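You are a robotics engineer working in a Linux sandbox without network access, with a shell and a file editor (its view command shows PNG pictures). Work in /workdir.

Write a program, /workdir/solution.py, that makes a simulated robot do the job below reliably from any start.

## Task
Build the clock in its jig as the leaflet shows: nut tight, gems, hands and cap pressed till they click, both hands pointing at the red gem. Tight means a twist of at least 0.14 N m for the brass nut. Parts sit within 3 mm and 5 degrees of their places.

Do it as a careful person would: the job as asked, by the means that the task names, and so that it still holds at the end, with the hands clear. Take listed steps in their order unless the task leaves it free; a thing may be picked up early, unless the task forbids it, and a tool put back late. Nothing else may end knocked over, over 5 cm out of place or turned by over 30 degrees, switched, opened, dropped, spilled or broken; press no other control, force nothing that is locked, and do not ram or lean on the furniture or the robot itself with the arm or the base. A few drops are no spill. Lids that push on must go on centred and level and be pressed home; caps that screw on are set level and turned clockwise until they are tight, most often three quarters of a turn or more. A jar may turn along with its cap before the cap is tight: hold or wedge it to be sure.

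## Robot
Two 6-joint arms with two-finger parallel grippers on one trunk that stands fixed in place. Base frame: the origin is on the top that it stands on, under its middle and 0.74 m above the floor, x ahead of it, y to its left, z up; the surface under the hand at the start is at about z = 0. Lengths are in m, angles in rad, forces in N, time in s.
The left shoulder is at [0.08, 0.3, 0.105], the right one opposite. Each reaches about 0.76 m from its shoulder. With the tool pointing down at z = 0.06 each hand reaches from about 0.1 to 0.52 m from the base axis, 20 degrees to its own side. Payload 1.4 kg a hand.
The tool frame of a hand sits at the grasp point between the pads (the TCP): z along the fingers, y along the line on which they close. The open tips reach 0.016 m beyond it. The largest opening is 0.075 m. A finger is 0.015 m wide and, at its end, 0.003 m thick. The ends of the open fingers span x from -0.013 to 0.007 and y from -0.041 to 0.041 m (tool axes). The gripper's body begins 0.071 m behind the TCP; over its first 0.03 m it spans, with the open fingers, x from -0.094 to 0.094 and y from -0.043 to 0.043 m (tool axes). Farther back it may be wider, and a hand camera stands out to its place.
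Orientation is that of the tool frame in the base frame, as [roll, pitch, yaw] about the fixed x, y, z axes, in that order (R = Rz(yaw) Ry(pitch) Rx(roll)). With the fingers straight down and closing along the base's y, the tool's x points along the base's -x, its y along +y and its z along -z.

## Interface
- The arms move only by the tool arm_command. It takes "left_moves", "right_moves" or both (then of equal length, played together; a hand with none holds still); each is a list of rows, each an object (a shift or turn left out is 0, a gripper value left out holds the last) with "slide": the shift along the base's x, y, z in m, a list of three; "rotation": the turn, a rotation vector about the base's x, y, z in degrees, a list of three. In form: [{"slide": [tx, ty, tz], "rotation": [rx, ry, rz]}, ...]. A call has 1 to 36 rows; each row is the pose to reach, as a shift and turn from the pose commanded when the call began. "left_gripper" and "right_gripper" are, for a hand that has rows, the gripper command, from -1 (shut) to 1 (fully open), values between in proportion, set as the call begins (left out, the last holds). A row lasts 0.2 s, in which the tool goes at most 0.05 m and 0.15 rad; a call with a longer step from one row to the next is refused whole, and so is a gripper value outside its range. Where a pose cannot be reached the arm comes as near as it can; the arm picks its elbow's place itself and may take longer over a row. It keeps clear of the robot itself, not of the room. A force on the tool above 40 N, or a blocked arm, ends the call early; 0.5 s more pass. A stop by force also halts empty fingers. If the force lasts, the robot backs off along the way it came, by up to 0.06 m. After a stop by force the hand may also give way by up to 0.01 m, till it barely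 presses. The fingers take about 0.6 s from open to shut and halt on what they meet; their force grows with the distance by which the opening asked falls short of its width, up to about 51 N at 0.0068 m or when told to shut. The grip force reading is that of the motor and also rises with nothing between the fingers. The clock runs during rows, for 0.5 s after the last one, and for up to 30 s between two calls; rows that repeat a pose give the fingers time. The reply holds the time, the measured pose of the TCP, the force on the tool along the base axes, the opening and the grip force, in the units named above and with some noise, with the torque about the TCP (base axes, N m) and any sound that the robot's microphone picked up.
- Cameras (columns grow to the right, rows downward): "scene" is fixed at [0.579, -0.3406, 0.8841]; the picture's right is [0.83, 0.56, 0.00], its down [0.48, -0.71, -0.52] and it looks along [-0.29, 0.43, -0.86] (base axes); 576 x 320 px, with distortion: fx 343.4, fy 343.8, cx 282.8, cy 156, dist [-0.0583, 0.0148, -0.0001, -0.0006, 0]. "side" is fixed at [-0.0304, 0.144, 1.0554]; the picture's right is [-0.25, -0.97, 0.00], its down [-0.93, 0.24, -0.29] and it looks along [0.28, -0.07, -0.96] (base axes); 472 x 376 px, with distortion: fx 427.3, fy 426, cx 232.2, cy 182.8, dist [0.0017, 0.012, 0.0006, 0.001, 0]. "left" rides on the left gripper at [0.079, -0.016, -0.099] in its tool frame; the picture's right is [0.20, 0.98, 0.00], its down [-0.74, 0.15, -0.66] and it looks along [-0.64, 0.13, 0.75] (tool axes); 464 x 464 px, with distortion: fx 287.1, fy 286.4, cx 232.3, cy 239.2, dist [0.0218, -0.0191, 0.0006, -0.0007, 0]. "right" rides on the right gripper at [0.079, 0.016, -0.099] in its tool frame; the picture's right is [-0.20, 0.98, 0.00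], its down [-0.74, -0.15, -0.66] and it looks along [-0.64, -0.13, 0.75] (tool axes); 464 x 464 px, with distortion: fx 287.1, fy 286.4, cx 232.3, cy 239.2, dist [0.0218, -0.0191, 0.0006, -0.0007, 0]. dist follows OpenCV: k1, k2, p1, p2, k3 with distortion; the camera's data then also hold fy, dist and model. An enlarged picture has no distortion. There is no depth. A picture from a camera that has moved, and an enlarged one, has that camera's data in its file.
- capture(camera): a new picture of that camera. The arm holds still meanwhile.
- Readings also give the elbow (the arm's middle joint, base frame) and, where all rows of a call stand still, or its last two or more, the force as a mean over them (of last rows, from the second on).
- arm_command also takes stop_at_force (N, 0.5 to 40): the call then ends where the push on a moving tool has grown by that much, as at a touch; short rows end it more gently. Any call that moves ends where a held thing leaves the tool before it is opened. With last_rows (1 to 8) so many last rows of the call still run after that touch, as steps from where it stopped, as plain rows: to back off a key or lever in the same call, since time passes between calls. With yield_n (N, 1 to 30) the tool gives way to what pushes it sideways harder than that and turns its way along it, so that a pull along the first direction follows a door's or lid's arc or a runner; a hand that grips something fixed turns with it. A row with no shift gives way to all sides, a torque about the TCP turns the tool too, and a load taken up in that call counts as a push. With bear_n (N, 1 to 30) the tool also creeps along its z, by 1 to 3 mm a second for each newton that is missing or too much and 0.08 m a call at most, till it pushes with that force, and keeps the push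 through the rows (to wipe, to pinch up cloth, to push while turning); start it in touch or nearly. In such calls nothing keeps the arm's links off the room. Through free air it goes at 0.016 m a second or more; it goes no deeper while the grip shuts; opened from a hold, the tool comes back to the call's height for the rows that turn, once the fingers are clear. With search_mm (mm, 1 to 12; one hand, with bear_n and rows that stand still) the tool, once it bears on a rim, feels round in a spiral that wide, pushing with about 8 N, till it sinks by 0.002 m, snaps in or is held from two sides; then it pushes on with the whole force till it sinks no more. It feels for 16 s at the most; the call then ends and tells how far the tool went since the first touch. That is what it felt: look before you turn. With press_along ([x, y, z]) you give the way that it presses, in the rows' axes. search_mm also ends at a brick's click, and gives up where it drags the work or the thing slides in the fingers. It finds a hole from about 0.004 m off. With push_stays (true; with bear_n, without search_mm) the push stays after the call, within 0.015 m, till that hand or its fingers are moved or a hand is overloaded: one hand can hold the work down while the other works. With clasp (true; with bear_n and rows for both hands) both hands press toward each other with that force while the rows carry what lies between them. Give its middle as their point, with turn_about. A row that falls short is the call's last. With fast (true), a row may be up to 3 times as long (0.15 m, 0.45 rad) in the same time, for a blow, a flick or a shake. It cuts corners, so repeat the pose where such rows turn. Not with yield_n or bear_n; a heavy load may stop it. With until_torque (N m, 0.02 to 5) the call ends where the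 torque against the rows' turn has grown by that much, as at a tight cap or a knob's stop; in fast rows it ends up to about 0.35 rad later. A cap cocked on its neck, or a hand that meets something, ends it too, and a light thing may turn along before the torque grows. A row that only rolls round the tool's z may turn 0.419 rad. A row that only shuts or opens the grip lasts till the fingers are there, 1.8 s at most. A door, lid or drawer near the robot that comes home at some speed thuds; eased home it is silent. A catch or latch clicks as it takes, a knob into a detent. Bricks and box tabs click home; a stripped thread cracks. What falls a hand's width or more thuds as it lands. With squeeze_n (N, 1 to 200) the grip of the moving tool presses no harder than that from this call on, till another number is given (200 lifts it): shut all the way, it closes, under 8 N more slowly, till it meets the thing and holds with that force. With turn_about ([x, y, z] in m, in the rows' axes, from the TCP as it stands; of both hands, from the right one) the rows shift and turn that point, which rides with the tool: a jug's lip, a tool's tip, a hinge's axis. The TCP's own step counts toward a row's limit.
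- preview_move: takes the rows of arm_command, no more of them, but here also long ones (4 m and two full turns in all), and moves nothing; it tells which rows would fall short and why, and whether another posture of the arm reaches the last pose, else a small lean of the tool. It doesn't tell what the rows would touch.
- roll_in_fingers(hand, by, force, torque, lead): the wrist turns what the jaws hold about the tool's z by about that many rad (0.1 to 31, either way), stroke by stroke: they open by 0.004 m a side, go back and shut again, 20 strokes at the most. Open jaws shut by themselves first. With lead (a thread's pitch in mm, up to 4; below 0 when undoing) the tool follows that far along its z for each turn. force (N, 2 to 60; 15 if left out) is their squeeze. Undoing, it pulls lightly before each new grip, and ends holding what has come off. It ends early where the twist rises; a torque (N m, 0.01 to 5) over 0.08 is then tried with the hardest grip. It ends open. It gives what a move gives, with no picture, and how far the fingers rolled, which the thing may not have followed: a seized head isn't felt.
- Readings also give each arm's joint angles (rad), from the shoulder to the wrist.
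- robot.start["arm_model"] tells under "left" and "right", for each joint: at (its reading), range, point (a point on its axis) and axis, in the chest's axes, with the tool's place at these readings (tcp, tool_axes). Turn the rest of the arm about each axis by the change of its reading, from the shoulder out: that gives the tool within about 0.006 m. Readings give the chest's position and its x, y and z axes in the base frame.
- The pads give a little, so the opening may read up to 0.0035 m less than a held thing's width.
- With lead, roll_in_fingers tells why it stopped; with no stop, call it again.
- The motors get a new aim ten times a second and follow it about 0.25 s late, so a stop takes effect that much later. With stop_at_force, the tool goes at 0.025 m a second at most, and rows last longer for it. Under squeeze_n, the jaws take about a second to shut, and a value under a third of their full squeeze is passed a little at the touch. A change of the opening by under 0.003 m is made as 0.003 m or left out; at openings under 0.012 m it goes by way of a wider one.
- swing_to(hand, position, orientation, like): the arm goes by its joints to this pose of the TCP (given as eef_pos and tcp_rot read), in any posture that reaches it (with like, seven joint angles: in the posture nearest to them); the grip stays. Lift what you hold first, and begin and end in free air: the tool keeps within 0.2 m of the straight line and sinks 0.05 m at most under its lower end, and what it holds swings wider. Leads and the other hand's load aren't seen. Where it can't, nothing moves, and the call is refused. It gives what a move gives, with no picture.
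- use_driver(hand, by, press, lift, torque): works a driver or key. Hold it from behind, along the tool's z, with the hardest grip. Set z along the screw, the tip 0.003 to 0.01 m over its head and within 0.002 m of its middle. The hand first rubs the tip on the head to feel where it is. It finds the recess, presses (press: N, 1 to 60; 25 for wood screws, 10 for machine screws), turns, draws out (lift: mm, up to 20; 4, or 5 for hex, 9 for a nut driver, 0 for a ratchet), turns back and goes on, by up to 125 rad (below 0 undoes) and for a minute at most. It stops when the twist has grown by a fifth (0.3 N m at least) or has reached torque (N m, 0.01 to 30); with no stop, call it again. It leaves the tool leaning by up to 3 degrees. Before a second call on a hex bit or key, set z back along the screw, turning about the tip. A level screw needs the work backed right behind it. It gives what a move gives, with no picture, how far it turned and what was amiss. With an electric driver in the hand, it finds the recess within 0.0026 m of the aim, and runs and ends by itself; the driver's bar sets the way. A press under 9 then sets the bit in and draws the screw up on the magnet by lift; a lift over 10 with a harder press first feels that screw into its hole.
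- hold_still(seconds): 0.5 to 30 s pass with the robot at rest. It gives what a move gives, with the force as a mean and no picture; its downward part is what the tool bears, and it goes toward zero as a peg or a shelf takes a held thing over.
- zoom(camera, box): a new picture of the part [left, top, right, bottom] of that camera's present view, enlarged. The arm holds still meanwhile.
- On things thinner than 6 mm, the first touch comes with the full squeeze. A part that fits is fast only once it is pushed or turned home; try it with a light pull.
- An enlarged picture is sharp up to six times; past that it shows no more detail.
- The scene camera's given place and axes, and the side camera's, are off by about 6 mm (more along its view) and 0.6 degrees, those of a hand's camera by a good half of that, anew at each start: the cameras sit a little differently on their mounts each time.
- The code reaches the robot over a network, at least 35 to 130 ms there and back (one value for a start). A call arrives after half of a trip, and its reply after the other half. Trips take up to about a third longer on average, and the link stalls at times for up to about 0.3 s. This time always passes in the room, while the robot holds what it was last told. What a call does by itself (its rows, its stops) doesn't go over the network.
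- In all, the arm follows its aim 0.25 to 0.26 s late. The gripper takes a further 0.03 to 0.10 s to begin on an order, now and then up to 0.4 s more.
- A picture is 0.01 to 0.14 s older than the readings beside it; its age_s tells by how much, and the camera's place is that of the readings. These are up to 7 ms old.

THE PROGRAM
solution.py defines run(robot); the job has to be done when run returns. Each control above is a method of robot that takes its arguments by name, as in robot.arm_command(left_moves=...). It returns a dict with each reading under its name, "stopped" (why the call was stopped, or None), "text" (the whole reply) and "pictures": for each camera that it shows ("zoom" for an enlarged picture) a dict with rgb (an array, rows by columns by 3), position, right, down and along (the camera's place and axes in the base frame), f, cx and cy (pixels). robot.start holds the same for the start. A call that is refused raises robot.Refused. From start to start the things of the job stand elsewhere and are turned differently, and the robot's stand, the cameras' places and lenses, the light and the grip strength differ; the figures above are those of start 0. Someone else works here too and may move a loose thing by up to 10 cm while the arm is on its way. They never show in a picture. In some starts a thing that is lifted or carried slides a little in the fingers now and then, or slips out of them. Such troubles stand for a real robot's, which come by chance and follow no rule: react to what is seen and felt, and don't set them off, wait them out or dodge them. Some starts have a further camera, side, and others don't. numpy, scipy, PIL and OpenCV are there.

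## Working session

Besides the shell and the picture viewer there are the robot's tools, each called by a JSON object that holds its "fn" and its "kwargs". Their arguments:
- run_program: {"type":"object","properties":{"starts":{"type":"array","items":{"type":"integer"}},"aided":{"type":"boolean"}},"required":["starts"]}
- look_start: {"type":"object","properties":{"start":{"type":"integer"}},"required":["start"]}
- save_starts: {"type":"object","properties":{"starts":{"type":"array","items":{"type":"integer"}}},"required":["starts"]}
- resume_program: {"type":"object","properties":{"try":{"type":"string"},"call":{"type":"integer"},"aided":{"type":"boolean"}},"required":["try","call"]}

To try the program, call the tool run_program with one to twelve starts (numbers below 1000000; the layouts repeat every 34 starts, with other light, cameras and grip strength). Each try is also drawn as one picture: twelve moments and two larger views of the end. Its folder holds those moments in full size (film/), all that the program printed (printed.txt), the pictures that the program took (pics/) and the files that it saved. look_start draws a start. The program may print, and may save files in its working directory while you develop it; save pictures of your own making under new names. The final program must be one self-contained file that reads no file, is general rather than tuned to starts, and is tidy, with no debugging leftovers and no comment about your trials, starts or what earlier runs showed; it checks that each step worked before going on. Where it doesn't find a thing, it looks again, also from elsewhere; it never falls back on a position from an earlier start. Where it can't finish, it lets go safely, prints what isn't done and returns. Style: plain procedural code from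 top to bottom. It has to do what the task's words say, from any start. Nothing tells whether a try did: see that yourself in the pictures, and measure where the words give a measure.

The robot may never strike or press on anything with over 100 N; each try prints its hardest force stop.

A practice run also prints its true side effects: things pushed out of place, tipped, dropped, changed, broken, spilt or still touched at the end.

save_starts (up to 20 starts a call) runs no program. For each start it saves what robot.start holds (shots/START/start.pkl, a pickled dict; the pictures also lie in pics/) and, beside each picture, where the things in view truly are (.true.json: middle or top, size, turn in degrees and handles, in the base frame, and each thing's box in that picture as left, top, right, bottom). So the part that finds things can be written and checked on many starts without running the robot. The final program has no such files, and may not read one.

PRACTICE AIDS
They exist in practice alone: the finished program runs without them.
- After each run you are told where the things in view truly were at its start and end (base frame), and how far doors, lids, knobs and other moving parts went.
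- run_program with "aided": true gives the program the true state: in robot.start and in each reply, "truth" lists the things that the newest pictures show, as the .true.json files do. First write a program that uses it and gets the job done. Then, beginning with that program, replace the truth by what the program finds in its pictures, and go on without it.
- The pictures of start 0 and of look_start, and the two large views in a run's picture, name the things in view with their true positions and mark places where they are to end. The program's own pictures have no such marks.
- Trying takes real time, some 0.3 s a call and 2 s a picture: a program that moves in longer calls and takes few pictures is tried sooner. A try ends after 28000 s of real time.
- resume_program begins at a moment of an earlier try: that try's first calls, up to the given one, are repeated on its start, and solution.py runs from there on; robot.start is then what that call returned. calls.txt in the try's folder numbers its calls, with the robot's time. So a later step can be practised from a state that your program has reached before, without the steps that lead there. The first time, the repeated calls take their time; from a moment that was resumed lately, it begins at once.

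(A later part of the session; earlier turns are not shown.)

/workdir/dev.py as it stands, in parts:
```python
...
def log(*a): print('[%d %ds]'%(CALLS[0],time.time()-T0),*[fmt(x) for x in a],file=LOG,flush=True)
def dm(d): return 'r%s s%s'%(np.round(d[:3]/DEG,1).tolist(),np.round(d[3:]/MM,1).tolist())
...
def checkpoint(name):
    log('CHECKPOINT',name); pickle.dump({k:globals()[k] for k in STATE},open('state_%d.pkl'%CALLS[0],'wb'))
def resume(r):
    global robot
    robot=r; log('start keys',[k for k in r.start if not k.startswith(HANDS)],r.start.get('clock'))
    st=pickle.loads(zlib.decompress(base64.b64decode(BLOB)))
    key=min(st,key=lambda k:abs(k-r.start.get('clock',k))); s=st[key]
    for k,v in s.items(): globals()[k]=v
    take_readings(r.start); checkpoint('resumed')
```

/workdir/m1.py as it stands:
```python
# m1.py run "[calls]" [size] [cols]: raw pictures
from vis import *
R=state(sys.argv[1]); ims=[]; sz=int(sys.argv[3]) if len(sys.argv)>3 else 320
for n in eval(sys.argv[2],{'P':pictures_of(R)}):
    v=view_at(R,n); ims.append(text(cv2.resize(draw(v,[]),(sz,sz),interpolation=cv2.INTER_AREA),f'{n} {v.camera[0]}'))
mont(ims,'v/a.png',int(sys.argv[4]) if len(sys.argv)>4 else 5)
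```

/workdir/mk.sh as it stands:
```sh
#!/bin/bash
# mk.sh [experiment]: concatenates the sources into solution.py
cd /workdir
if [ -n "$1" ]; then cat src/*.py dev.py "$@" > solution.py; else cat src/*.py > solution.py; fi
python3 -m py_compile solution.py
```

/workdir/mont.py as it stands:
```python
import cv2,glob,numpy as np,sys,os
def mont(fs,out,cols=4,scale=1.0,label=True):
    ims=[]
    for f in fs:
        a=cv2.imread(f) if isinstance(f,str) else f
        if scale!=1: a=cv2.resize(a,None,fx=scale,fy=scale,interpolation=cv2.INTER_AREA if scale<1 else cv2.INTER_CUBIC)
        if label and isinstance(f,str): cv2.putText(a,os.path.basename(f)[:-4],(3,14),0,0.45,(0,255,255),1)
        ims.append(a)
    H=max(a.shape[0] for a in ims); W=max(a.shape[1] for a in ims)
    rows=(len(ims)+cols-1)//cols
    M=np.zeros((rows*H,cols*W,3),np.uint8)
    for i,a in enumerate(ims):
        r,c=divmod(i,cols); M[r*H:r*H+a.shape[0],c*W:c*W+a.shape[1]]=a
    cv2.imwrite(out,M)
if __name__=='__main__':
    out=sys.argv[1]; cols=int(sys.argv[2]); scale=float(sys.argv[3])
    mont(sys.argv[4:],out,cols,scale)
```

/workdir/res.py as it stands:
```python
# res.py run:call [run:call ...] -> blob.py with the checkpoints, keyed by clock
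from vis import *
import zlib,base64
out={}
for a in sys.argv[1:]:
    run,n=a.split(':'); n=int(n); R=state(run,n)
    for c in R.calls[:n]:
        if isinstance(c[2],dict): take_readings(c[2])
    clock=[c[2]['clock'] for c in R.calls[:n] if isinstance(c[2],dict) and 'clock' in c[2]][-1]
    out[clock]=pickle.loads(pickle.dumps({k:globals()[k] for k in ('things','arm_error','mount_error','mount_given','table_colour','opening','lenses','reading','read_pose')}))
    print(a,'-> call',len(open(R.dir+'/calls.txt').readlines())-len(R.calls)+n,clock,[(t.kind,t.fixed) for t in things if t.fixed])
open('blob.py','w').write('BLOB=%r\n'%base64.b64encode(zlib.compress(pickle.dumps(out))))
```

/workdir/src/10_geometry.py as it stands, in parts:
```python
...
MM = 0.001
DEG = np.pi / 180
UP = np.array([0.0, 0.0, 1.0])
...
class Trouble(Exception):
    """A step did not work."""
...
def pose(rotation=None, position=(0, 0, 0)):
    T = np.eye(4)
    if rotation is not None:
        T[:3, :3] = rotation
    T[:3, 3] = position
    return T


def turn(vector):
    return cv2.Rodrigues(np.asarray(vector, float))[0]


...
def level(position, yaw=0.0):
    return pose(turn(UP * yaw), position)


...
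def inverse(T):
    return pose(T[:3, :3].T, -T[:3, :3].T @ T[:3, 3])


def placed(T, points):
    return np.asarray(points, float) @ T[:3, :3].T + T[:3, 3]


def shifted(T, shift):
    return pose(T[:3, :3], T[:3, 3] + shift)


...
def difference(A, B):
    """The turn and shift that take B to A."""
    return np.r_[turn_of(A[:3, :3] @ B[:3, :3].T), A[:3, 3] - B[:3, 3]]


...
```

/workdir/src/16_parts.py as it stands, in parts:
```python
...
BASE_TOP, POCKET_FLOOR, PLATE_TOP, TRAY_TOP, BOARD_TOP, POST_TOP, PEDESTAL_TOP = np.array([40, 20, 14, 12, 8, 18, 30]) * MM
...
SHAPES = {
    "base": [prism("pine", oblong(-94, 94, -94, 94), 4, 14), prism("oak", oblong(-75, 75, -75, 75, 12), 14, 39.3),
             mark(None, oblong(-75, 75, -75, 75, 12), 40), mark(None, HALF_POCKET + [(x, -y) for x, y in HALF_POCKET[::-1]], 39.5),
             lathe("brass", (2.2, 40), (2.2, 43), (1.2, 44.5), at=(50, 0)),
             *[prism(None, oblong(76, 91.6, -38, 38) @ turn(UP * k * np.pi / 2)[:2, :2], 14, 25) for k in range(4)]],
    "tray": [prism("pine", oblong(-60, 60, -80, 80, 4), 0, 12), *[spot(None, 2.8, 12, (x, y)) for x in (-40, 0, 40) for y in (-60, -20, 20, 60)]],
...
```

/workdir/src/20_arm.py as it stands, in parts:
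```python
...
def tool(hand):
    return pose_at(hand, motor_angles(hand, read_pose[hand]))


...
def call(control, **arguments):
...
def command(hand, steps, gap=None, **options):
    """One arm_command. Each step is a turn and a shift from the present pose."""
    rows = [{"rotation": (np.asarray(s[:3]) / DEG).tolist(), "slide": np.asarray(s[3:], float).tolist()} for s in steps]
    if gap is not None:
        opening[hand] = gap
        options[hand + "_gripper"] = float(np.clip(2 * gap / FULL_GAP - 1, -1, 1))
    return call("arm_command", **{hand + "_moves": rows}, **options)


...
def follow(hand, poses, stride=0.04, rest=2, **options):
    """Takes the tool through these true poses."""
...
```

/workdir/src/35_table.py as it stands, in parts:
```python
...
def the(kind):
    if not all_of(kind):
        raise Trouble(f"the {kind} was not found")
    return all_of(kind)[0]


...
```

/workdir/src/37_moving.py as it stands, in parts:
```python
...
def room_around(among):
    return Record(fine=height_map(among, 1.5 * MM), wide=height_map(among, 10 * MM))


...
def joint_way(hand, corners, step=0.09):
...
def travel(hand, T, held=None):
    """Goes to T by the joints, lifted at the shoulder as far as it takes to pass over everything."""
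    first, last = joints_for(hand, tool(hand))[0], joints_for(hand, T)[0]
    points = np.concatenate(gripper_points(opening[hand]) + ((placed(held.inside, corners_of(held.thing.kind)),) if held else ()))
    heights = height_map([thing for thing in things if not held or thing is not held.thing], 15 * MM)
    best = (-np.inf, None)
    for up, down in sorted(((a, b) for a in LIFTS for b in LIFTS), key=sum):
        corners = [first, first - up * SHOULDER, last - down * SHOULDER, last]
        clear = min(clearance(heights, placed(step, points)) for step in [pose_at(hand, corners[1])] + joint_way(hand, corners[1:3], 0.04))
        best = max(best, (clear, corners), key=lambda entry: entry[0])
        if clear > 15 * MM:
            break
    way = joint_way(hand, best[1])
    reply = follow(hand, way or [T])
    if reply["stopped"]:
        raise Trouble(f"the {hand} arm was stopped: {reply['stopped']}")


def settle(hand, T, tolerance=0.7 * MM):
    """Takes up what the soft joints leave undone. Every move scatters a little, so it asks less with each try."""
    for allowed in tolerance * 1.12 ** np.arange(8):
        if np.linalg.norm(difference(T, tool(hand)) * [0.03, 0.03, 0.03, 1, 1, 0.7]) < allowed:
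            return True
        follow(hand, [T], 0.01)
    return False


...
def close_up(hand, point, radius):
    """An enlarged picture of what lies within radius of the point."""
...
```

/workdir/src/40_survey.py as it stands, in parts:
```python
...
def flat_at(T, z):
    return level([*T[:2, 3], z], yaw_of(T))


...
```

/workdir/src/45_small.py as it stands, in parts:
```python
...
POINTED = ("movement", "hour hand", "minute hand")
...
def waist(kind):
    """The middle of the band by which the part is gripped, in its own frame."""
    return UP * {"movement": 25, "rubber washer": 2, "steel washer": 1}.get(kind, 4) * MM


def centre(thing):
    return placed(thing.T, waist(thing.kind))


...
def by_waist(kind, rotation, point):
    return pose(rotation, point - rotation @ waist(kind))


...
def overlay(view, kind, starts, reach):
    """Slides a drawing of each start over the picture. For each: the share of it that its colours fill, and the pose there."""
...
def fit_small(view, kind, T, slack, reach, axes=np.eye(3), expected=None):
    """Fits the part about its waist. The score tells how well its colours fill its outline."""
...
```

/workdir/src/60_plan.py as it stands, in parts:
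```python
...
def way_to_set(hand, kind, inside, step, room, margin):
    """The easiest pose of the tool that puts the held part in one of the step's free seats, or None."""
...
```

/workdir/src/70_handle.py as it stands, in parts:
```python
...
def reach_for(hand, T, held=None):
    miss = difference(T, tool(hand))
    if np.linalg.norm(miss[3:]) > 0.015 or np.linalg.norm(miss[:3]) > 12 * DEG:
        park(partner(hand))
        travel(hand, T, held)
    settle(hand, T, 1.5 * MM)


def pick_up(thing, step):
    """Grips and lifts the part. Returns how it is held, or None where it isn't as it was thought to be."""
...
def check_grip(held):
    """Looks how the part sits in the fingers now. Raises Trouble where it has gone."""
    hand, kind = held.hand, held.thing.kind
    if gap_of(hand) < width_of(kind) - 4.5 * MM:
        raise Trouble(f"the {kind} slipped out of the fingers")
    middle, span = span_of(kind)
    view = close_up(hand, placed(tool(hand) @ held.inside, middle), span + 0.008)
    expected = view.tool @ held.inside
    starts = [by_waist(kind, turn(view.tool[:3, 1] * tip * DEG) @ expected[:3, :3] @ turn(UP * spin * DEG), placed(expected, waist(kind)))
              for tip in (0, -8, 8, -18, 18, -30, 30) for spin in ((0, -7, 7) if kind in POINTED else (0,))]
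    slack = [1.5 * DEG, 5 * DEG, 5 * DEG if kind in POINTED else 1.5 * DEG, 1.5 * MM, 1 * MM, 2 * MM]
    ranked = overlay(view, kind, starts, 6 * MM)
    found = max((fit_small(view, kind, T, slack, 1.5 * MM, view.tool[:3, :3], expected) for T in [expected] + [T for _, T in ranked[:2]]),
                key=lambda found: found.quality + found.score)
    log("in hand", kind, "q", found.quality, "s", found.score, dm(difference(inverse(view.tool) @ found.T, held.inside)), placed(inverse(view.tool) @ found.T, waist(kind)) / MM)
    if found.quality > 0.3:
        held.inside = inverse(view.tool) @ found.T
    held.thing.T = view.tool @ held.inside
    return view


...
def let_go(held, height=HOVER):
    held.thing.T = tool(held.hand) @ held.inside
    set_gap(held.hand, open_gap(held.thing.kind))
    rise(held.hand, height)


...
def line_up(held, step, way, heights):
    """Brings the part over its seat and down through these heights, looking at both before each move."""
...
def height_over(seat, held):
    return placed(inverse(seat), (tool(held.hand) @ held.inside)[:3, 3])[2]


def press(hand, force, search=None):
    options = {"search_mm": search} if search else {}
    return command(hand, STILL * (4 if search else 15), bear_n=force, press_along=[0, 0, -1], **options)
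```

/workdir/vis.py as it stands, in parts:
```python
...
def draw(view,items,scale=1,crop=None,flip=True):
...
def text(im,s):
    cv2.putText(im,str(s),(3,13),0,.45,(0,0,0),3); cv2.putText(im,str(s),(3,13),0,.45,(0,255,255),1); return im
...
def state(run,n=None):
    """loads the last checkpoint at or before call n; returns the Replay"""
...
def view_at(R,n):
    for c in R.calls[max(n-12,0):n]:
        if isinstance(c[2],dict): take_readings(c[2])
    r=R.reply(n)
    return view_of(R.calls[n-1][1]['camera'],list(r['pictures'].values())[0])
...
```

{"fn": "resume_program", "kwargs": {"try": "011_start0", "call": 157}}

```text
start 0: the program ran to its end; ended at 302 s after 24 calls; force stops 0; side effects: none; picture: runs/016_start0/film.png
truly, at the start (base frame, m): clock movement middle [0.172, 0.071, 0.027], turned -88.0 degrees; rubber washer middle [0.422, -0.035, 0.02], turned -90.0 degrees; clock dial middle [0.325, 0.429, 0.032], turned -76.0 degrees; steel washer middle [0.422, -0.085, 0.019], turned -90.0 degrees; brass nut middle [0.422, -0.135, 0.022], turned -90.0 degrees; hour hand middle [0.482, -0.048, 0.022], turned 180.0 degrees; minute hand middle [0.482, -0.158, 0.022], turned -180.0 degrees; centre cap middle [0.407, -0.207, 0.014], turned -137.0 degrees; green gem middle [0.292, -0.085, 0.017], turned -90.0 degrees; pink gem middle [0.332, -0.125, 0.017], turned -90.0 degrees; blue gem middle [0.171, -0.041, 0.008], turned 39.0 degrees; green gem middle [0.365, -0.231, 0.008], turned 16.0 degrees; pink gem middle [0.319, -0.276, 0.008], turned -114.0 degrees; blue gem middle [0.332, -0.085, 0.017], turned -90.0 degrees; green gem middle [0.252, -0.125, 0.017], turned -90.0 degrees; pink gem middle [0.292, -0.045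, 0.017], turned -90.0 degrees
truly, at the end (base frame, m): clock movement middle [0.33, 0.129, 0.047], turned -90.0 degrees; clock dial middle [0.337, 0.129, 0.042], turned -89.0 degrees; steel washer middle [0.422, -0.085, 0.019], turned -90.0 degrees; brass nut middle [0.422, -0.135, 0.022], turned -90.0 degrees; hour hand middle [0.482, -0.048, 0.022], turned 180.0 degrees; minute hand middle [0.482, -0.158, 0.022], turned 180.0 degrees; centre cap middle [0.407, -0.207, 0.014], turned -137.0 degrees; green gem middle [0.292, -0.085, 0.017], turned -90.0 degrees; pink gem middle [0.332, -0.125, 0.017], turned -90.0 degrees; blue gem middle [0.171, -0.041, 0.008], turned 39.0 degrees; green gem middle [0.365, -0.231, 0.008], turned 16.0 degrees; pink gem middle [0.319, -0.276, 0.008], turned -114.0 degrees; blue gem middle [0.332, -0.085, 0.017], turned -90.0 degrees; green gem middle [0.252, -0.125, 0.017], turned -90.0 degrees; pink gem middle [0.292, -0.045, 0.017], turned -90.0 degrees; blue gem middle [0.368, -0.1, 0.009], turned -63.0 degrees
```

```bash
cd /workdir && cat runs/016_start0/log.txt | cut -c1-200; python3 m1.py 016_start0 "P" 300 4
```

```text
[0 0s] start keys ['stopped', 'text', 'clock', 'chest position', 'chest axes', '1.86 times; it has an f, cx and cy of its own', 'pictures', 'arm_model'] 274.1
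[0 0s] CHECKPOINT resumed
[1 0s] dial on seat (3.2 1.9 4.0 y-31.1 t2.9) 0.52 True base 0.31 r[1.3, -1.9, -0.0] s[3.2, 2.7, -2.5]
[6 9s] pressed (25.8 92.7 12.0 y163.2 t179.3) [-0.1, 0.8, 0.8]
[7 9s] dial on seat (2.8 0.6 4.0 y-31.2 t3.0) 0.5 True base 0.33 r[-0.4, 0.1, -0.5] s[1.6, -1.3, -0.0]
[8 17s] turned (-25.4 91.8 11.5 y-164.6 t179.2) [2.1, 0.9, 0.5]
[9 17s] dial on seat (2.9 -0.8 3.9 y-10.7 t3.2) 0.55 True base 0.32 r[-0.1, -0.5, -0.7] s[1.5, -1.2, 0.1]
[12 20s] dial on seat (2.5 -1.6 4.7 y-10.7 t3.2) 0.58 True base 0.31 r[-0.2, -0.4, -0.8] s[1.7, -1.2, -0.1]
[15 24s] pressed (9.4 94.7 12.6 y173.3 t179.8) [-1.3, 0.9, -0.8]
[16 25s] dial on seat (2.4 -1.6 4.8 y-10.7 t3.2) 0.57 True base 0.31 r[-0.4, -0.5, -1.1] s[1.0, -1.3, 0.4]
[17 33s] turned (-10.6 94.9 12.1 y-174.9 t179.4) [2.0, 1.0, -1.1]
[18 34s] dial on seat (2.9 -1.4 0.9 y0.5 t0.3) 0.59 True base 0.36 r[0.0, 0.4, -0.2] s[1.7, -1.5, -0.5]
[21 38s] dial on seat (2.8 -1.4 0.9 y0.5 t0.3) 0.59 True base 0.34 r[0.0, 0.4, -0.2] s[1.6, -1.5, -0.4]
[23 40s] dial on seat (3.0 -1.3 0.7 y0.5 t0.3) 0.59 True base 0.35 r[0.0, 0.4, -0.2] s[1.8, -1.3, -0.7]
[24 40s] CHECKPOINT turned
```

View /workdir/v/a.png

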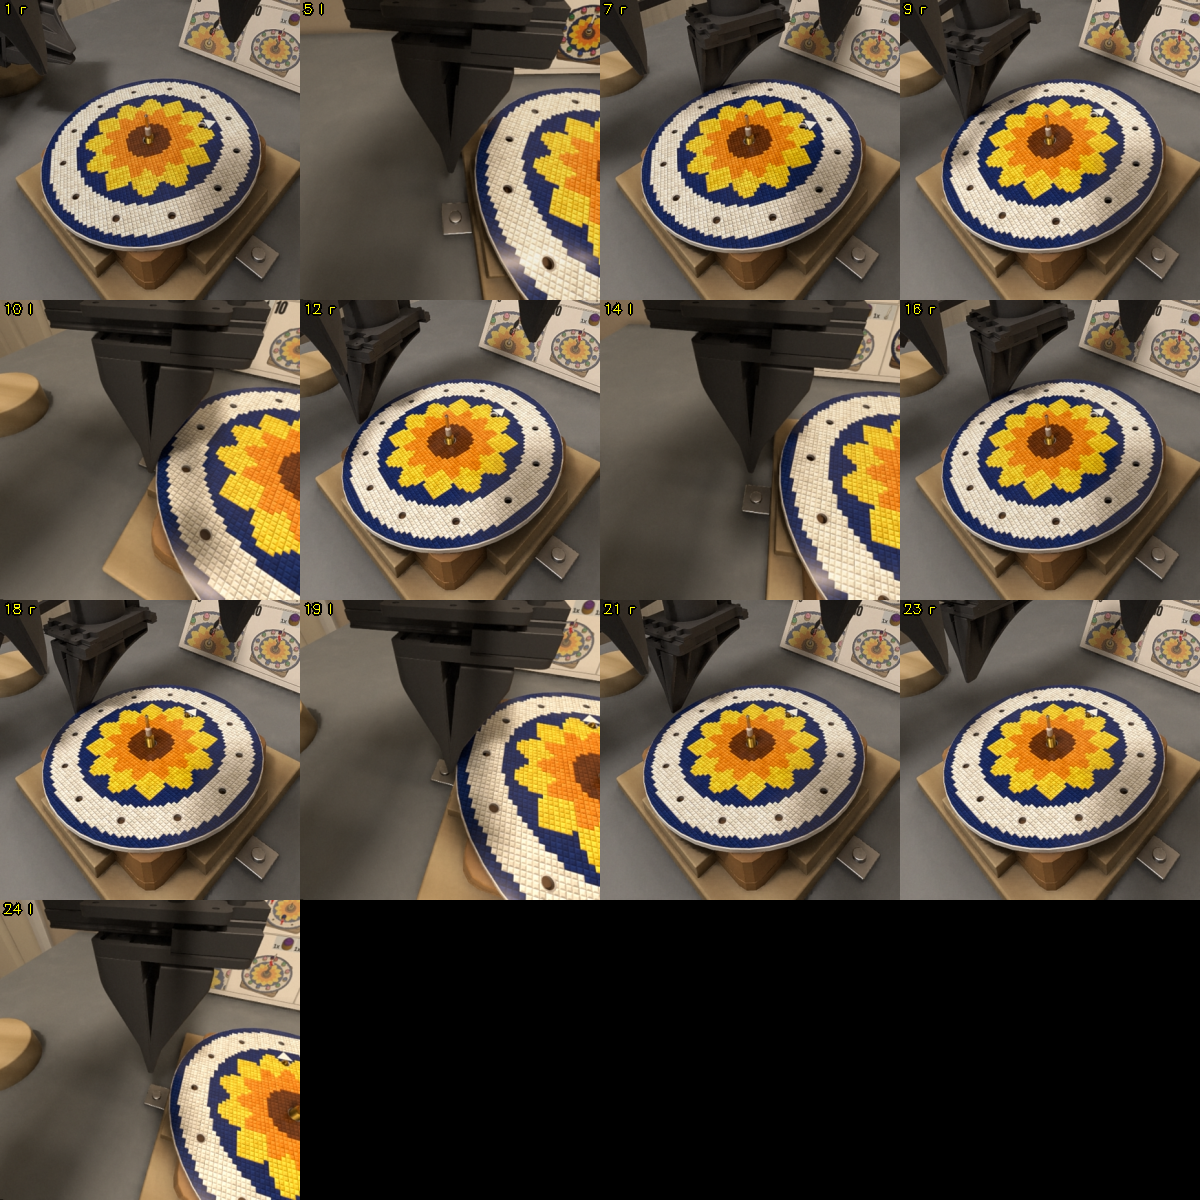

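```bash
cd /workdir && cat > exp.py <<'EOF'
def run(r):
    resume(r)
    base,dial=the('base'),the('dial'); dial.T=flat_at(dial.T,BASE_TOP); dial.fixed=True
    step=Record(host=dial,seats=[level(0.004*UP)],entry=0.031)
    held=pick_up(the('steel washer'),step); check_grip(held)
    room=room_around([t for t in things if t is not held.thing and (not t.fixed or t is dial)])
    way=way_to_set(held.hand,'steel washer',held.inside,step,room,0.01)
    reach_for(held.hand,shifted(way.T,0.040*UP),held)
    seat=line_up(held,step,way,[0.034,0.016])
    settle(held.hand,seat@pose(None,UP*4*MM)@inverse(held.inside),1*MM); log(height_over(seat,held)/MM); check_grip(held)
    let_go(held,0.04); held.thing.fixed=True; close_up(held.hand,seat[:3,3],0.03); checkpoint('steel')
    step=Record(host=dial,seats=[level(0.006*UP)],entry=0.029)
    held=pick_up(the('nut'),step); check_grip(held)
    way=way_to_set(held.hand,'nut',held.inside,step,room,0.01)
    reach_for(held.hand,shifted(way.T,0.038*UP),held)
    seat=line_up(held,step,way,[0.032,0.018,0.010]); checkpoint('nut over')
    r=press(held.hand,3); log(r['text'][-400:],height_over(seat,held)/MM); check_grip(held); checkpoint('nut on')
EOF
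python3 res.py 016_start0:24 && ./mk.sh blob.py exp.py
```

```text
016_start0:24 -> call 181 301.8 [('rubber washer', True), ('movement', True)]
```

{"fn": "resume_program", "kwargs": {"try": "016_start0", "call": 181}}

```text
start 0: the program crashed; ended at 370 s after 53 calls; force stops 3, the hardest at 43 N; side effects: clock works is still touched; clock washer is still touched; clock dial is still touched; picture: runs/017_start0/film.png
truly, at the start (base frame, m): clock movement middle [0.172, 0.071, 0.027], turned -88.0 degrees; rubber washer middle [0.422, -0.035, 0.02], turned -90.0 degrees; clock dial middle [0.325, 0.429, 0.032], turned -76.0 degrees; steel washer middle [0.422, -0.085, 0.019], turned -90.0 degrees; brass nut middle [0.422, -0.135, 0.022], turned -90.0 degrees; hour hand middle [0.482, -0.048, 0.022], turned 180.0 degrees; minute hand middle [0.482, -0.158, 0.022], turned -180.0 degrees; centre cap middle [0.407, -0.207, 0.014], turned -137.0 degrees; green gem middle [0.292, -0.085, 0.017], turned -90.0 degrees; pink gem middle [0.332, -0.125, 0.017], turned -90.0 degrees; blue gem middle [0.171, -0.041, 0.008], turned 39.0 degrees; green gem middle [0.365, -0.231, 0.008], turned 16.0 degrees; pink gem middle [0.319, -0.276, 0.008], turned -114.0 degrees; blue gem middle [0.332, -0.085, 0.017], turned -90.0 degrees; green gem middle [0.252, -0.125, 0.017], turned -90.0 degrees; pink gem middle [0.292, -0.045, 0.017], turned -90.0 degrees
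truly, at the end (base frame, m): clock movement middle [0.331, 0.131, 0.047], turned -90.0 degrees; clock dial middle [0.337, 0.13, 0.042], turned -90.0 degrees; steel washer middle [0.361, 0.115, 0.054], turned -33.0 degrees; brass nut middle [0.423, -0.135, 0.022], turned -90.0 degrees; hour hand middle [0.485, -0.048, 0.022], turned 178.0 degrees; minute hand middle [0.483, -0.158, 0.022], turned 179.0 degrees; centre cap middle [0.408, -0.207, 0.014], turned -137.0 degrees; green gem middle [0.292, -0.085, 0.017], turned -90.0 degrees; pink gem middle [0.332, -0.125, 0.017], turned -90.0 degrees; blue gem middle [0.171, -0.041, 0.008], turned 39.0 degrees; green gem middle [0.365, -0.231, 0.008], turned 16.0 degrees; pink gem middle [0.319, -0.276, 0.008], turned -114.0 degrees; blue gem middle [0.332, -0.085, 0.017], turned -90.0 degrees; green gem middle [0.252, -0.125, 0.017], turned -90.0 degrees; pink gem middle [0.292, -0.045, 0.017], turned -90.0 degrees; blue gem middle [0.368, -0.1, 0.009], turned -63.0 degrees
Traceback (most recent call last):
  File "solution.py", line 1491, in run
    settle(held.hand,seat@pose(None,UP*4*MM)@inverse(held.inside),1*MM); log(height_over(seat,held)/MM); check_grip(held)
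                                                                                                         ~~~~~~~~~~^^^^^^
  File "solution.py", line 1327, in check_grip
    raise Trouble(f"the {kind} slipped out of the fingers")
<run_path>.Trouble: the steel washer slipped out of the fingers
```

```bash
cd /workdir; cat runs/017_start0/log.txt | cut -c1-220; python3 m1.py 017_start0 "P[:20]" 260 5
```

```text
[0 34s] start keys ['stopped', 'text', 'clock', 'chest position', 'chest axes', 'taken', 'pictures', 'arm_model'] 302.1
[0 34s] CHECKPOINT resumed
[0 35s] plan steel washer (410.4 -82.6 17.8 y-3.8 t0.2) left (409.1 -81.3 32.5 y134.5 t160.2) lean 20.0 direct True 0.56
[5 44s] inspect steel washer (413.4 -82.5 16.5 y0.6 t0.5) q 0.65 s 0.53 moved [3.0, 0.1, -1.2]
[12 50s] at grasp r[-0.1, -0.2, 0.2] s[0.2, 0.5, 0.3]
[13 53s] gap 20.9 18.8 r[0.4, 0.4, 0.2] s[-1.2, 2.4, -1.3]
[15 56s] in hand steel washer q 0.61 s 0.16 r[0.2, 0.4, -0.0] s[-2.2, 0.5, -0.9] [0.9, 0.5, 12.3]
[18 64s] host dial q 0.56 r[-0.0, 0.1, 0.1] s[-0.5, -1.0, -0.4]
[19 64s] in hand steel washer q 0.42 s 0.12 r[-1.2, -19.4, -0.1] s[1.2, -0.4, -4.1] [2.4, 0.0, 8.1]
[19 64s] off [-1.2, 3.6, 42.9] r[-9.2, -16.9, -1.6] s[-
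[22 70s] settled [-0.2, -0.2, 42.9]
[23 70s] host dial q 0.55 r[-0.1, 0.3, -0.2] s[-2.2, -1.7, -0.8]
[24 71s] in hand steel washer q 0.58 s 0.65 r[0.5, 14.7, 0.9] s[4.5, -0.7, -2.8] [6.6, -0.6, 5.4]
[24 71s] off [-1.0, 4.0, 46.5] r[7.6, 12.6, -1.0] s[-2.
[31 81s] settled [0.3, -0.3, 46.9]
[32 82s] host dial q 0.57 r[0.1, -0.2, 0.1] s[2.3, 1.5, 0.7]
[33 83s] in hand steel washer q 0.41 s 0.5 r[-2.4, -5.4, 2.1] s[2.6, -0.2, -6.1] [9.4, -0.9, -0.7]
[33 83s] off [-5.1, 2.7, 51.6] r[-0.6, -6.1, -0.1] s[-5
[39 92s] settled [0.1, -0.1, 52.4]
[40 93s] host dial q 0.57 r[-0.2, 0.0, 0.0] s[-0.8, -0.7, -0.2]
[41 93s] in hand steel washer q 0.42 s 0.3 r[-1.4, -1.1, 1.4] s[-0.1, 0.1, -0.3] [9.3, -0.8, -1.0]
[41 93s] off [0.8, 0.3, 53.1] r[0.9, -2.0, 0.0] s[0.8,
[42 100s]   > arm_command {} {'stopped': 'stopped in row 6 (left hand): the held thing left the tool; the commanded pose is now the measured one', 'stopped in row 6 (left hand)': 'the held thing left the tool; the comman
[45 113s] settled [0.3, -0.1, 16.7]
[48 144s]   > arm_command {} {'stopped': 'stopped in row 3 (left hand): the force on the tool passed its limit at 43 N (the readings are from after the stop); the commanded pose is now the measured one', 'stops so far': 
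[49 157s]   > arm_command {} {'stops so far': '1, the hardest at 43 N'}
[50 169s]   > arm_command {} {'stopped': 'stopped in row 3 (left hand): the force on the tool passed its limit at 41 N (the readings are from after the stop); the commanded pose is now the measured one', 'stops so far': 
[51 183s]   > arm_command {} {'stops so far': '2, the hardest at 43 N'}
[52 197s]   > arm_command {} {'stopped': 'stopped in row 3 (left hand): the force on the tool passed its limit at 40 N (the readings are from after the stop); the commanded pose is now the measured one', 'stops so far': 
[53 210s]   > arm_command {} {'stops so far': '3, the hardest at 43 N'}
[53 210s] 8.99
```

View /workdir/v/a.png

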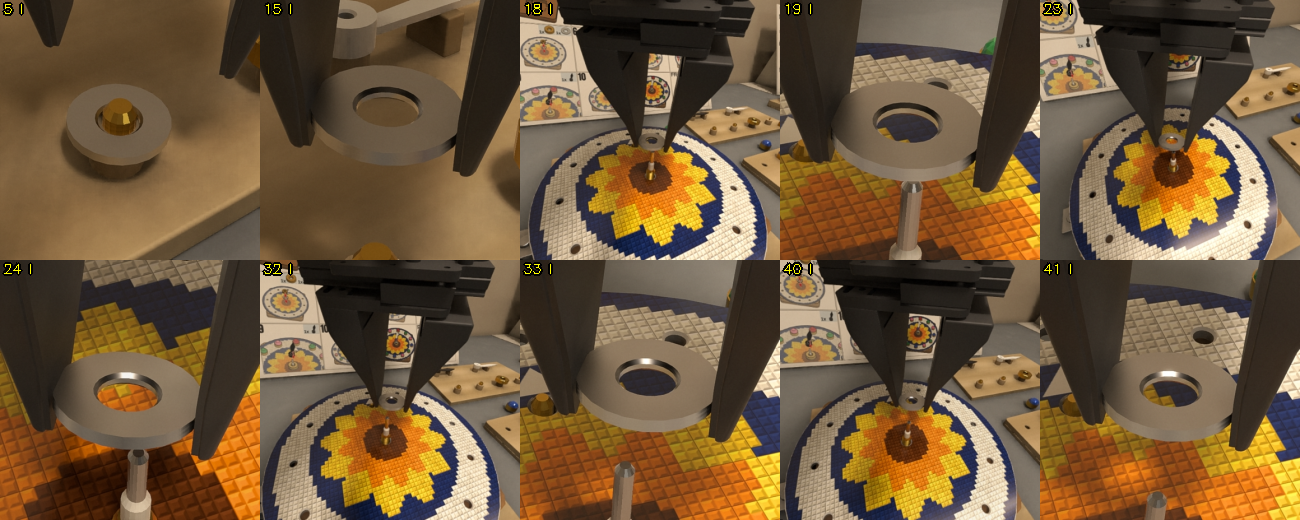

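```bash
cd /workdir && cat > h1.py <<'EOF'
from vis import *
R=state('017_start0'); kind='steel washer'; ims=[]
v=view_at(R,15)
inside=by_waist(kind,(inverse(v.tool))[:3,:3],np.array([0.9,0.5,12.3])*MM)
for n in (15,19,24,33,41):
    v=view_at(R,n); E=v.tool@inside
    ims.append(text(draw(v,[(SHAPES[kind],E)],1),f'{n} exp'))
    f=fit_small(v,kind,E,[1.5*DEG,5*DEG,1.5*DEG,1.5*MM,1*MM,2*MM],1.5*MM,v.tool[:3,:3],E)
    I=inverse(v.tool)@f.T
    print(n,f.quality,f.score,placed(I,waist(kind))/MM,difference(I,inside)[:3]/DEG,v.raw.shape,v.gap)
    ims.append(text(draw(v,[(SHAPES[kind],f.T)],1),f'{n} fit'))
mont([cv2.resize(i,(400,400)) for i in ims[0::2][:3]+ims[1::2][:3]],'v/a.png',3)
EOF
python3 h1.py
```

```text
15 0.6085884603129065 0.1616257004818674 [ 0.74  0.5  12.45] [ 0.16 -1.49 -0.02] (464, 464, 3) 0.0209
19 0.5268810882812273 -0.02168577828670816 [ 1.49  0.39 11.35] [ 0.22 -1.83  0.18] (464, 464, 3) 0.0209
24 0.6960465770426127 0.7412714554091632 [ 1.45  0.41 11.44] [ 0.34 -1.55  0.29] (464, 464, 3) 0.0209
33 0.5350816119170183 0.0005145786470426986 [ 1.36  0.41 11.49] [-0.27 -2.04 -0.01] (464, 464, 3) 0.0209
41 0.5235911891346346 0.3314024667131988 [ 1.29  0.42 11.64] [ 0.29 -1.78  0.04] (464, 464, 3) 0.0209
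```

View /workdir/v/a.png

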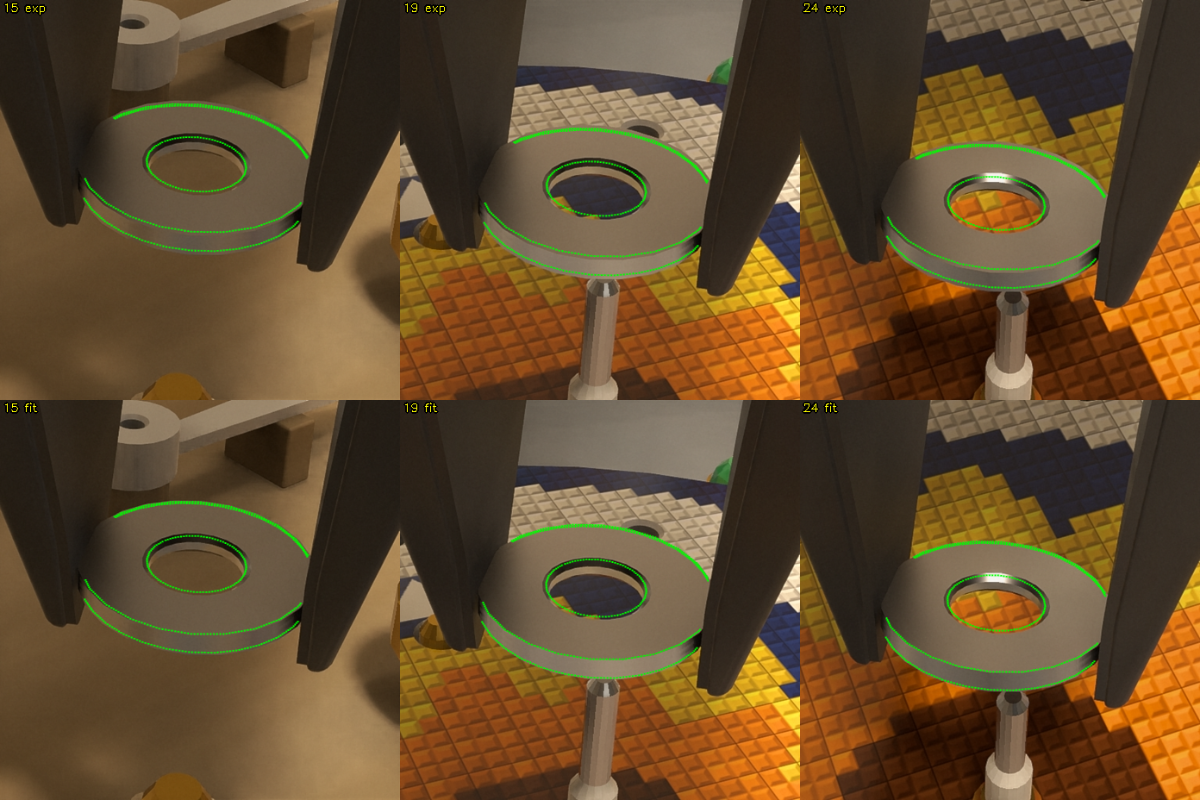

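```bash
cd /workdir && grep -n "> arm_command" -A1 runs/010_start0/log.txt | cut -c1-700 | head; python3 - <<'EOF'
from vis import *
R=state('010_start0')
for i,c in enumerate(R.calls):
    if 'bear_n' in c[1]: print(i+1,c[2]['text'][:900]); print(c[2].keys())
EOF
sed -n '/^def run/,$p' runs/010_start0/solution.py | cut -c1-220
```

```text
20:[73 129s]   > arm_command {'bear_n': 6, 'press_along': [0, 0, -1], 'search_mm': 2} {'the left tool went since the first touch': [0.0001, -0.0002, -0.0003]}
21-[73 129s] clock: 166.1
73 clock: 166.1
left_eef_pos: [0.3338, 0.1204, 0.0541]
left_tcp_rot: [3.105, 0.069, 2.096]
left_contact_force: [-0.9, 1.2, 6.1]
left_mean force: [0.92, -0.29, 5.78]
left_wrist_torque: [-0.16, 0.13, 0.06]
left_finger_gap: 0.0063
left_grasp_force: 50.9
left_joint angles: [0.637, 0.323, 0.0, 1.724, 1.019, 1.578, -0.407]
left_elbow: [0.1429, 0.238, 0.3549]
right_eef_pos: [0.0608, -0.4642, 0.1643]
right_tcp_rot: [-3.136, 0.244, 1.571]
right_contact_force: [-0.6, 0.3, -0.1]
right_mean force: [-0.02, 0.08, -0.13]
right_wrist_torque: [-0.03, 0.02, 0.0]
right_finger_gap: 0.075
right_grasp_force: 0.0
right_joint angles: [-1.562, -0.45, 0.0, 2.0, 1.349, 1.578, 0.009]
right_elbow: [0.059, -0.205, 0.3429]
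left joints allow a turn about the tool's z of: [1.571, -2.618]
the left tool went since the first touch: [0.0001, -0.0002, -0.0003]
chest position: [0.0001, -0.0, 0.1049]
chest axes: [[1.0, 0.0, 0.000
dict_keys(['stopped', 'text', 'clock', 'left_eef_pos', 'left_tcp_rot', 'left_contact_force', 'left_mean force', 'left_wrist_torque', 'left_finger_gap', 'left_grasp_force', 'left_joint angles', 'left_elbow', 'right_eef_pos', 'right_tcp_rot', 'right_contact_force', 'right_mean force', 'right_wrist_torque', 'right_finger_gap', 'right_grasp_force', 'right_joint angles', 'right_elbow', "left joints allow a turn about the tool's z of", 'the left tool went since the first touch', 'chest position', 'chest axes', 'pictures'])
def run(r):
    global robot
    robot=r; reading.update({k:v for k,v in r.start.items() if k.startswith(HANDS)})
    views=survey(); log([(t.kind,where(t.T)) for t in things]); 
    search(['movement'],the('base').T[:3,3]+[-.17,.1,0],views); checkpoint('survey')
    step=Record(host=the('base'),seats=[level(POCKET_FLOOR*UP)],entry=0.02)
    held=pick_up(the('movement'),step); check_grip(held)
    room=room_around([t for t in things if t is not held.thing])
    way=way_to_set(held.hand,'movement',held.inside,step,room,0.01)
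    reach_for(held.hand,shifted(way.T,0.03*UP),held)
    seat=line_up(held,step,way,[0.023,0.0215])
    r=press(held.hand,6,2); log(r['text'][:1500]); log(height_over(seat,held)/MM); check_grip(held); check_host(held.hand,step.host,3*MM)
    let_go(held,0.045); held.thing.fixed=True; take(held.hand); checkpoint('movement')
    step=Record(host=the('base'),seats=[level((POCKET_FLOOR+.016)*UP)],entry=0.039)
    held=pick_up(the('rubber washer'),step); check_grip(held)
    room=room_around([t for t in things if t is not held.thing and not t.fixed])
    way=way_to_set(held.hand,'rubber washer',held.inside,step,room,0.01)
    reach_for(held.hand,shifted(way.T,0.048*UP),held)
    seat=line_up(held,step,way,[0.022,0.020])
    settle(held.hand,seat@pose(None,UP*5*MM)@inverse(held.inside),1*MM,2); log(height_over(seat,held)/MM); check_grip(held)
    let_go(held,0.045); held.thing.fixed=True; take(held.hand); checkpoint('rubber')
```

```bash
cd /workdir && python3 - <<'EOF'
import re
p='src/20_arm.py'; s=open(p).read()
s=s.replace('''    return call("arm_command", **{hand + "_moves": rows}, **options)
''','''    reply = call("arm_command", **{hand + "_moves": rows}, **options)
    if reply["stopped"] and not options.keys() & {"bear_n", "until_torque", "stop_at_force"}:
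        raise Trouble(reply["stopped"])
    return reply
''')
open(p,'w').write(s)
p='src/37_moving.py'; s=open(p).read()
s=s.replace('''    way = joint_way(hand, best[1])
    reply = follow(hand, way or [T])
    if reply["stopped"]:
        raise Trouble(f"the {hand} arm was stopped: {reply['stopped']}")
''','''    follow(hand, joint_way(hand, best[1]) or [T])
''')
s=s.replace('''    for allowed in tolerance * 1.12 ** np.arange(8):
        if np.linalg.norm(difference(T, tool(hand)) * [0.03, 0.03, 0.03, 1, 1, 0.7]) < allowed:
            return True
        follow(hand, [T], 0.01)
    return False
''','''    owed = np.zeros(6)
    for tries, allowed in enumerate(tolerance * 1.12 ** np.arange(8)):
        miss = difference(T, tool(hand))
        if np.linalg.norm(miss * [0.03, 0.03, 0.03, 1, 1, 0.7]) < allowed:
            return True
        owed += miss * (tries > 0)
        if tries > 2 and np.linalg.norm(owed[3:]) > 7 * MM:
            command(hand, [miss - owed] * 2)
            break
        follow(hand, [T], 0.01)
    return False
''')
open(p,'w').write(s)
p='src/70_handle.py'; s=open(p).read()
a=s.index('    starts = [by_waist(kind, turn(view.tool'); b=s.index('    held.thing.T = view.tool @ held.inside\n')
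s=s[:a]+'''    slack = [1.5 * DEG, 5 * DEG, 5 * DEG if kind in POINTED else 1.5 * DEG, 1 * MM, 1 * MM, 1.5 * MM]
    found = fit_small(view, kind, expected, slack, 1.5 * MM, view.tool[:3, :3])
    if found.quality < 0.5 or np.linalg.norm(centre(found) - placed(expected, waist(kind))) > 1.5 * MM:
        starts = [by_waist(kind, turn(view.tool[:3, 1] * tip * DEG) @ expected[:3, :3], placed(expected, waist(kind)) + view.tool[:3, :3] @ [x * MM, 0, z * MM])
                  for tip, x, z in ((0, -2.5, 0), (0, 2.5, 0), (0, 0, 2.5), (0, 0, -2.5), (-10, 0, 0), (10, 0, 0), (-22, 0, 0), (22, 0, 0))]
        starts += [T for _, T in overlay(view, kind, [expected] + starts[4:], 6 * MM)[:2]]
        others = [fit_small(view, kind, T, slack, 1.5 * MM, view.tool[:3, :3], expected) for T in starts]
        found = max([found] + others, key=lambda found: found.quality + 0.2 * found.score - 12 * np.linalg.norm(centre(found) - placed(expected, waist(kind))))
    log("in hand", kind, "q", found.quality, "s", found.score, dm(difference(inverse(view.tool) @ found.T, held.inside)), placed(inverse(view.tool) @ found.T, waist(kind)) / MM)
    if found.quality > 0.35:
        held.inside = inverse(view.tool) @ found.T
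'''+s[b:]
open(p,'w').write(s)
EOF
./mk.sh blob.py exp.py
```

```text
(no output)
```

{"fn": "resume_program", "kwargs": {"try": "016_start0", "call": 181}}

```text
start 0: the program ran to its end; ended at 413 s after 87 calls; force stops 0; side effects: clock nut is still touched; picture: runs/018_start0/film.png
truly, at the start (base frame, m): clock movement middle [0.172, 0.071, 0.027], turned -88.0 degrees; rubber washer middle [0.422, -0.035, 0.02], turned -90.0 degrees; clock dial middle [0.325, 0.429, 0.032], turned -76.0 degrees; steel washer middle [0.422, -0.085, 0.019], turned -90.0 degrees; brass nut middle [0.422, -0.135, 0.022], turned -90.0 degrees; hour hand middle [0.482, -0.048, 0.022], turned 180.0 degrees; minute hand middle [0.482, -0.158, 0.022], turned -180.0 degrees; centre cap middle [0.407, -0.207, 0.014], turned -137.0 degrees; green gem middle [0.292, -0.085, 0.017], turned -90.0 degrees; pink gem middle [0.332, -0.125, 0.017], turned -90.0 degrees; blue gem middle [0.171, -0.041, 0.008], turned 39.0 degrees; green gem middle [0.365, -0.231, 0.008], turned 16.0 degrees; pink gem middle [0.319, -0.276, 0.008], turned -114.0 degrees; blue gem middle [0.332, -0.085, 0.017], turned -90.0 degrees; green gem middle [0.252, -0.125, 0.017], turned -90.0 degrees; pink gem middle [0.292, -0.045, 0.017], turned -90.0 degrees
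truly, at the end (base frame, m): clock movement middle [0.33, 0.129, 0.048], turned -90.0 degrees; clock dial middle [0.337, 0.13, 0.042], turned -90.0 degrees; steel washer middle [0.336, 0.13, 0.045], turned -71.0 degrees; brass nut middle [0.336, 0.129, 0.056], turned -57.0 degrees; hour hand middle [0.484, -0.048, 0.022], turned 179.0 degrees; minute hand middle [0.483, -0.158, 0.022], turned 180.0 degrees; centre cap middle [0.408, -0.207, 0.014], turned -137.0 degrees; green gem middle [0.292, -0.085, 0.017], turned -90.0 degrees; pink gem middle [0.332, -0.125, 0.017], turned -90.0 degrees; blue gem middle [0.171, -0.041, 0.008], turned 39.0 degrees; green gem middle [0.365, -0.231, 0.008], turned 16.0 degrees; pink gem middle [0.319, -0.276, 0.008], turned -114.0 degrees; blue gem middle [0.332, -0.085, 0.017], turned -90.0 degrees; green gem middle [0.252, -0.125, 0.017], turned -90.0 degrees; pink gem middle [0.292, -0.045, 0.017], turned -90.0 degrees; blue gem middle [0.368, -0.1, 0.009], turned -63.0 degrees
```

```bash
cd /workdir && cat runs/018_start0/log.txt | cut -c1-220; python3 m1.py 018_start0 "P[-20:]" 260 5
```

```text
[0 0s] start keys ['stopped', 'text', 'clock', 'chest position', 'chest axes', 'taken', 'pictures', 'arm_model'] 302.1
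[0 0s] CHECKPOINT resumed
[0 0s] plan steel washer (410.4 -82.6 17.8 y-3.8 t0.2) left (409.1 -81.3 32.5 y134.5 t160.2) lean 20.0 direct True 0.56
[5 9s] inspect steel washer (413.6 -82.1 16.6 y0.8 t0.6) q 0.64 s 0.53 moved [3.2, 0.5, -1.1]
[10 15s] at grasp r[0.1, -0.1, 0.3] s[0.2, -0.1, -0.7]
[11 17s] gap 21.0 19.0 r[0.2, -0.0, 0.2] s[0.2, 0.3, -1.2]
[13 20s] in hand steel washer q 0.62 s 0.23 r[-0.2, 0.2, 0.1] s[-0.9, 0.4, 0.6] [2.2, 0.4, 14.9]
[16 29s] host dial q 0.57 r[-0.1, -0.0, -0.0] s[0.1, -1.4, -0.1]
[17 29s] in hand steel washer q 0.52 s 0.17 r[0.5, -0.1, 0.7] s[0.5, -0.1, -0.8] [2.7, 0.3, 14.1]
[17 29s] off [-0.2, 1.1, 40.2] r[-0.3, 0.2, -0.0] s[-0.
[23 39s] settled [0.1, 0.2, 33.5]
[24 40s] host dial q 0.56 r[-0.1, 0.1, -0.2] s[-1.2, -1.5, 0.2]
[25 40s] in hand steel washer q 0.54 s 0.38 r[-0.5, -0.3, -1.1] s[-0.1, 0.1, 0.1] [2.6, 0.4, 14.2]
[25 40s] off [1.2, 1.5, 33.5] r[0.1, -0.4, 0.0] s[0.6,
[31 51s] settled [0.3, 0.1, 16.8]
[33 56s] 3.46
[34 56s] in hand steel washer q 0.77 s 0.54 r[0.1, 0.4, 0.2] s[-0.3, -0.0, 0.5] [2.3, 0.4, 14.7]
[37 64s] CHECKPOINT steel
[37 64s] plan nut (411.2 -132.0 16.3 y1.0 t0.3) right (408.3 -133.2 34.5 y-157.1 t154.7) lean 25.0 direct True 0.59
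[42 75s] inspect nut (416.7 -131.5 13.8 y3.8 t0.7) q 0.7 s 0.9 moved [5.5, 0.5, -2.5]
[46 80s] at grasp r[-0.1, 0.2, 0.2] s[-0.0, -0.4, 0.8]
[47 81s] gap 19.4 50.9 r[-0.2, 0.2, 0.3] s[-1.4, 0.4, 0.8]
[49 84s] in hand nut q 0.8 s 0.74 r[-0.3, -0.7, 0.3] s[-1.8, -0.6, 1.5] [1.4, -0.6, 14.9]
[52 92s] host dial q 0.52 r[0.5, 0.2, 0.0] s[0.8, 1.8, -0.4]
[53 93s] in hand nut q 0.7 s 0.67 r[0.1, 1.9, 0.1] s[2.4, 0.4, -3.4] [3.7, -0.2, 11.6]
[53 93s] off [-5.1, -1.7, 40.1] r[-2.1, 0.9, 0.0] s[-2.6
[55 96s] settled [-0.2, -0.1, 39.9]
[56 96s] host dial q 0.52 r[0.1, -0.1, -0.1] s[0.5, 0.3, 1.4]
[57 97s] in hand nut q 0.73 s 0.76 r[-0.2, -0.2, -0.0] s[-0.2, -0.0, 0.3] [3.5, -0.2, 11.9]
[57 97s] off [-0.3, -0.4, 38.3] r[-0.1, 0.2, 0.0] s[0.2,
[58 98s] settled [-0.2, -0.2, 31.9]
[59 99s] host dial q 0.52 r[0.0, -0.1, -0.0] s[-0.3, 0.1, 0.1]
[60 99s] in hand nut q 0.68 s 0.59 r[-0.3, 0.6, -0.0] s[0.4, 0.1, -0.6] [3.9, -0.1, 11.3]
[60 99s] off [-0.5, -0.6, 32.0] r[-0.3, 0.7, 0.0] s[0.1,
[65 109s] settled [1.5, 0.9, 20.9]
[66 109s] host dial q 0.55 r[-0.1, 0.0, 0.2] s[-1.1, 0.9, -0.4]
[67 110s] in hand nut q 0.65 s 0.75 r[-1.5, -1.5, 0.2] s[-0.9, -0.4, 1.2] [3.1, -0.6, 12.4]
[67 110s] off [3.5, -0.9, 20.3] r[2.6, 0.2, 0.0] s[3.2, 
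[72 123s] settled [-0.1, -0.2, 19.4]
[73 123s] host dial q 0.55 r[-0.0, -0.1, 0.0] s[-0.6, -0.2, 0.3]
[74 124s] in hand nut q 0.68 s 0.75 r[1.1, -0.5, -0.5] s[-1.7, -0.2, 2.5] [1.4, -0.7, 14.9]
[74 124s] off [3.2, -0.4, 17.0] r[-0.4, -1.3, -0.0] s[2.
[78 140s] settled [2.7, 0.2, 21.5]
[79 141s] host dial q 0.55 r[0.0, 0.2, -0.0] s[0.8, -0.5, -0.8]
[80 141s] in hand nut q 0.62 s 0.71 r[-0.1, -1.7, -0.4] s[-0.3, 0.0, 0.4] [1.2, -0.7, 15.3]
[80 141s] off [3.3, 0.8, 21.9] r[2.0, -1.7, -0.0] s[1.9
[85 159s] settled [2.3, 0.7, 19.0]
[85 159s] CHECKPOINT nut over
[86 171s] ]
right_mean force: [3.19, 5.17, 2.17]
right_wrist_torque: [-0.13, 0.1, -0.04]
right_finger_gap: 0.0192
right_grasp_force: 50.5
right_joint angles: [1.014, 0.723, 0.0, 1.065, 0.885, 1.59, 0.038]
right_elbow: [0.1632, -0.135, 0.3031]
right joints allow a turn about the tool's z of: [2.094, -2.094]
chest position: [0.0001, -0.0, 0.1049]
chest axes: [[1.0, 0.0, 0.0], [0.0, 1.0, 0.0], [0.0, 0.0, 1.0]] 2.69
[87 172s] in hand nut q 0.55 s 0.71 r[-0.7, 4.2, -0.1] s[-0.8, 0.1, 1.3] [0.1, -0.6, 16.7]
[87 172s] CHECKPOINT nut on
```

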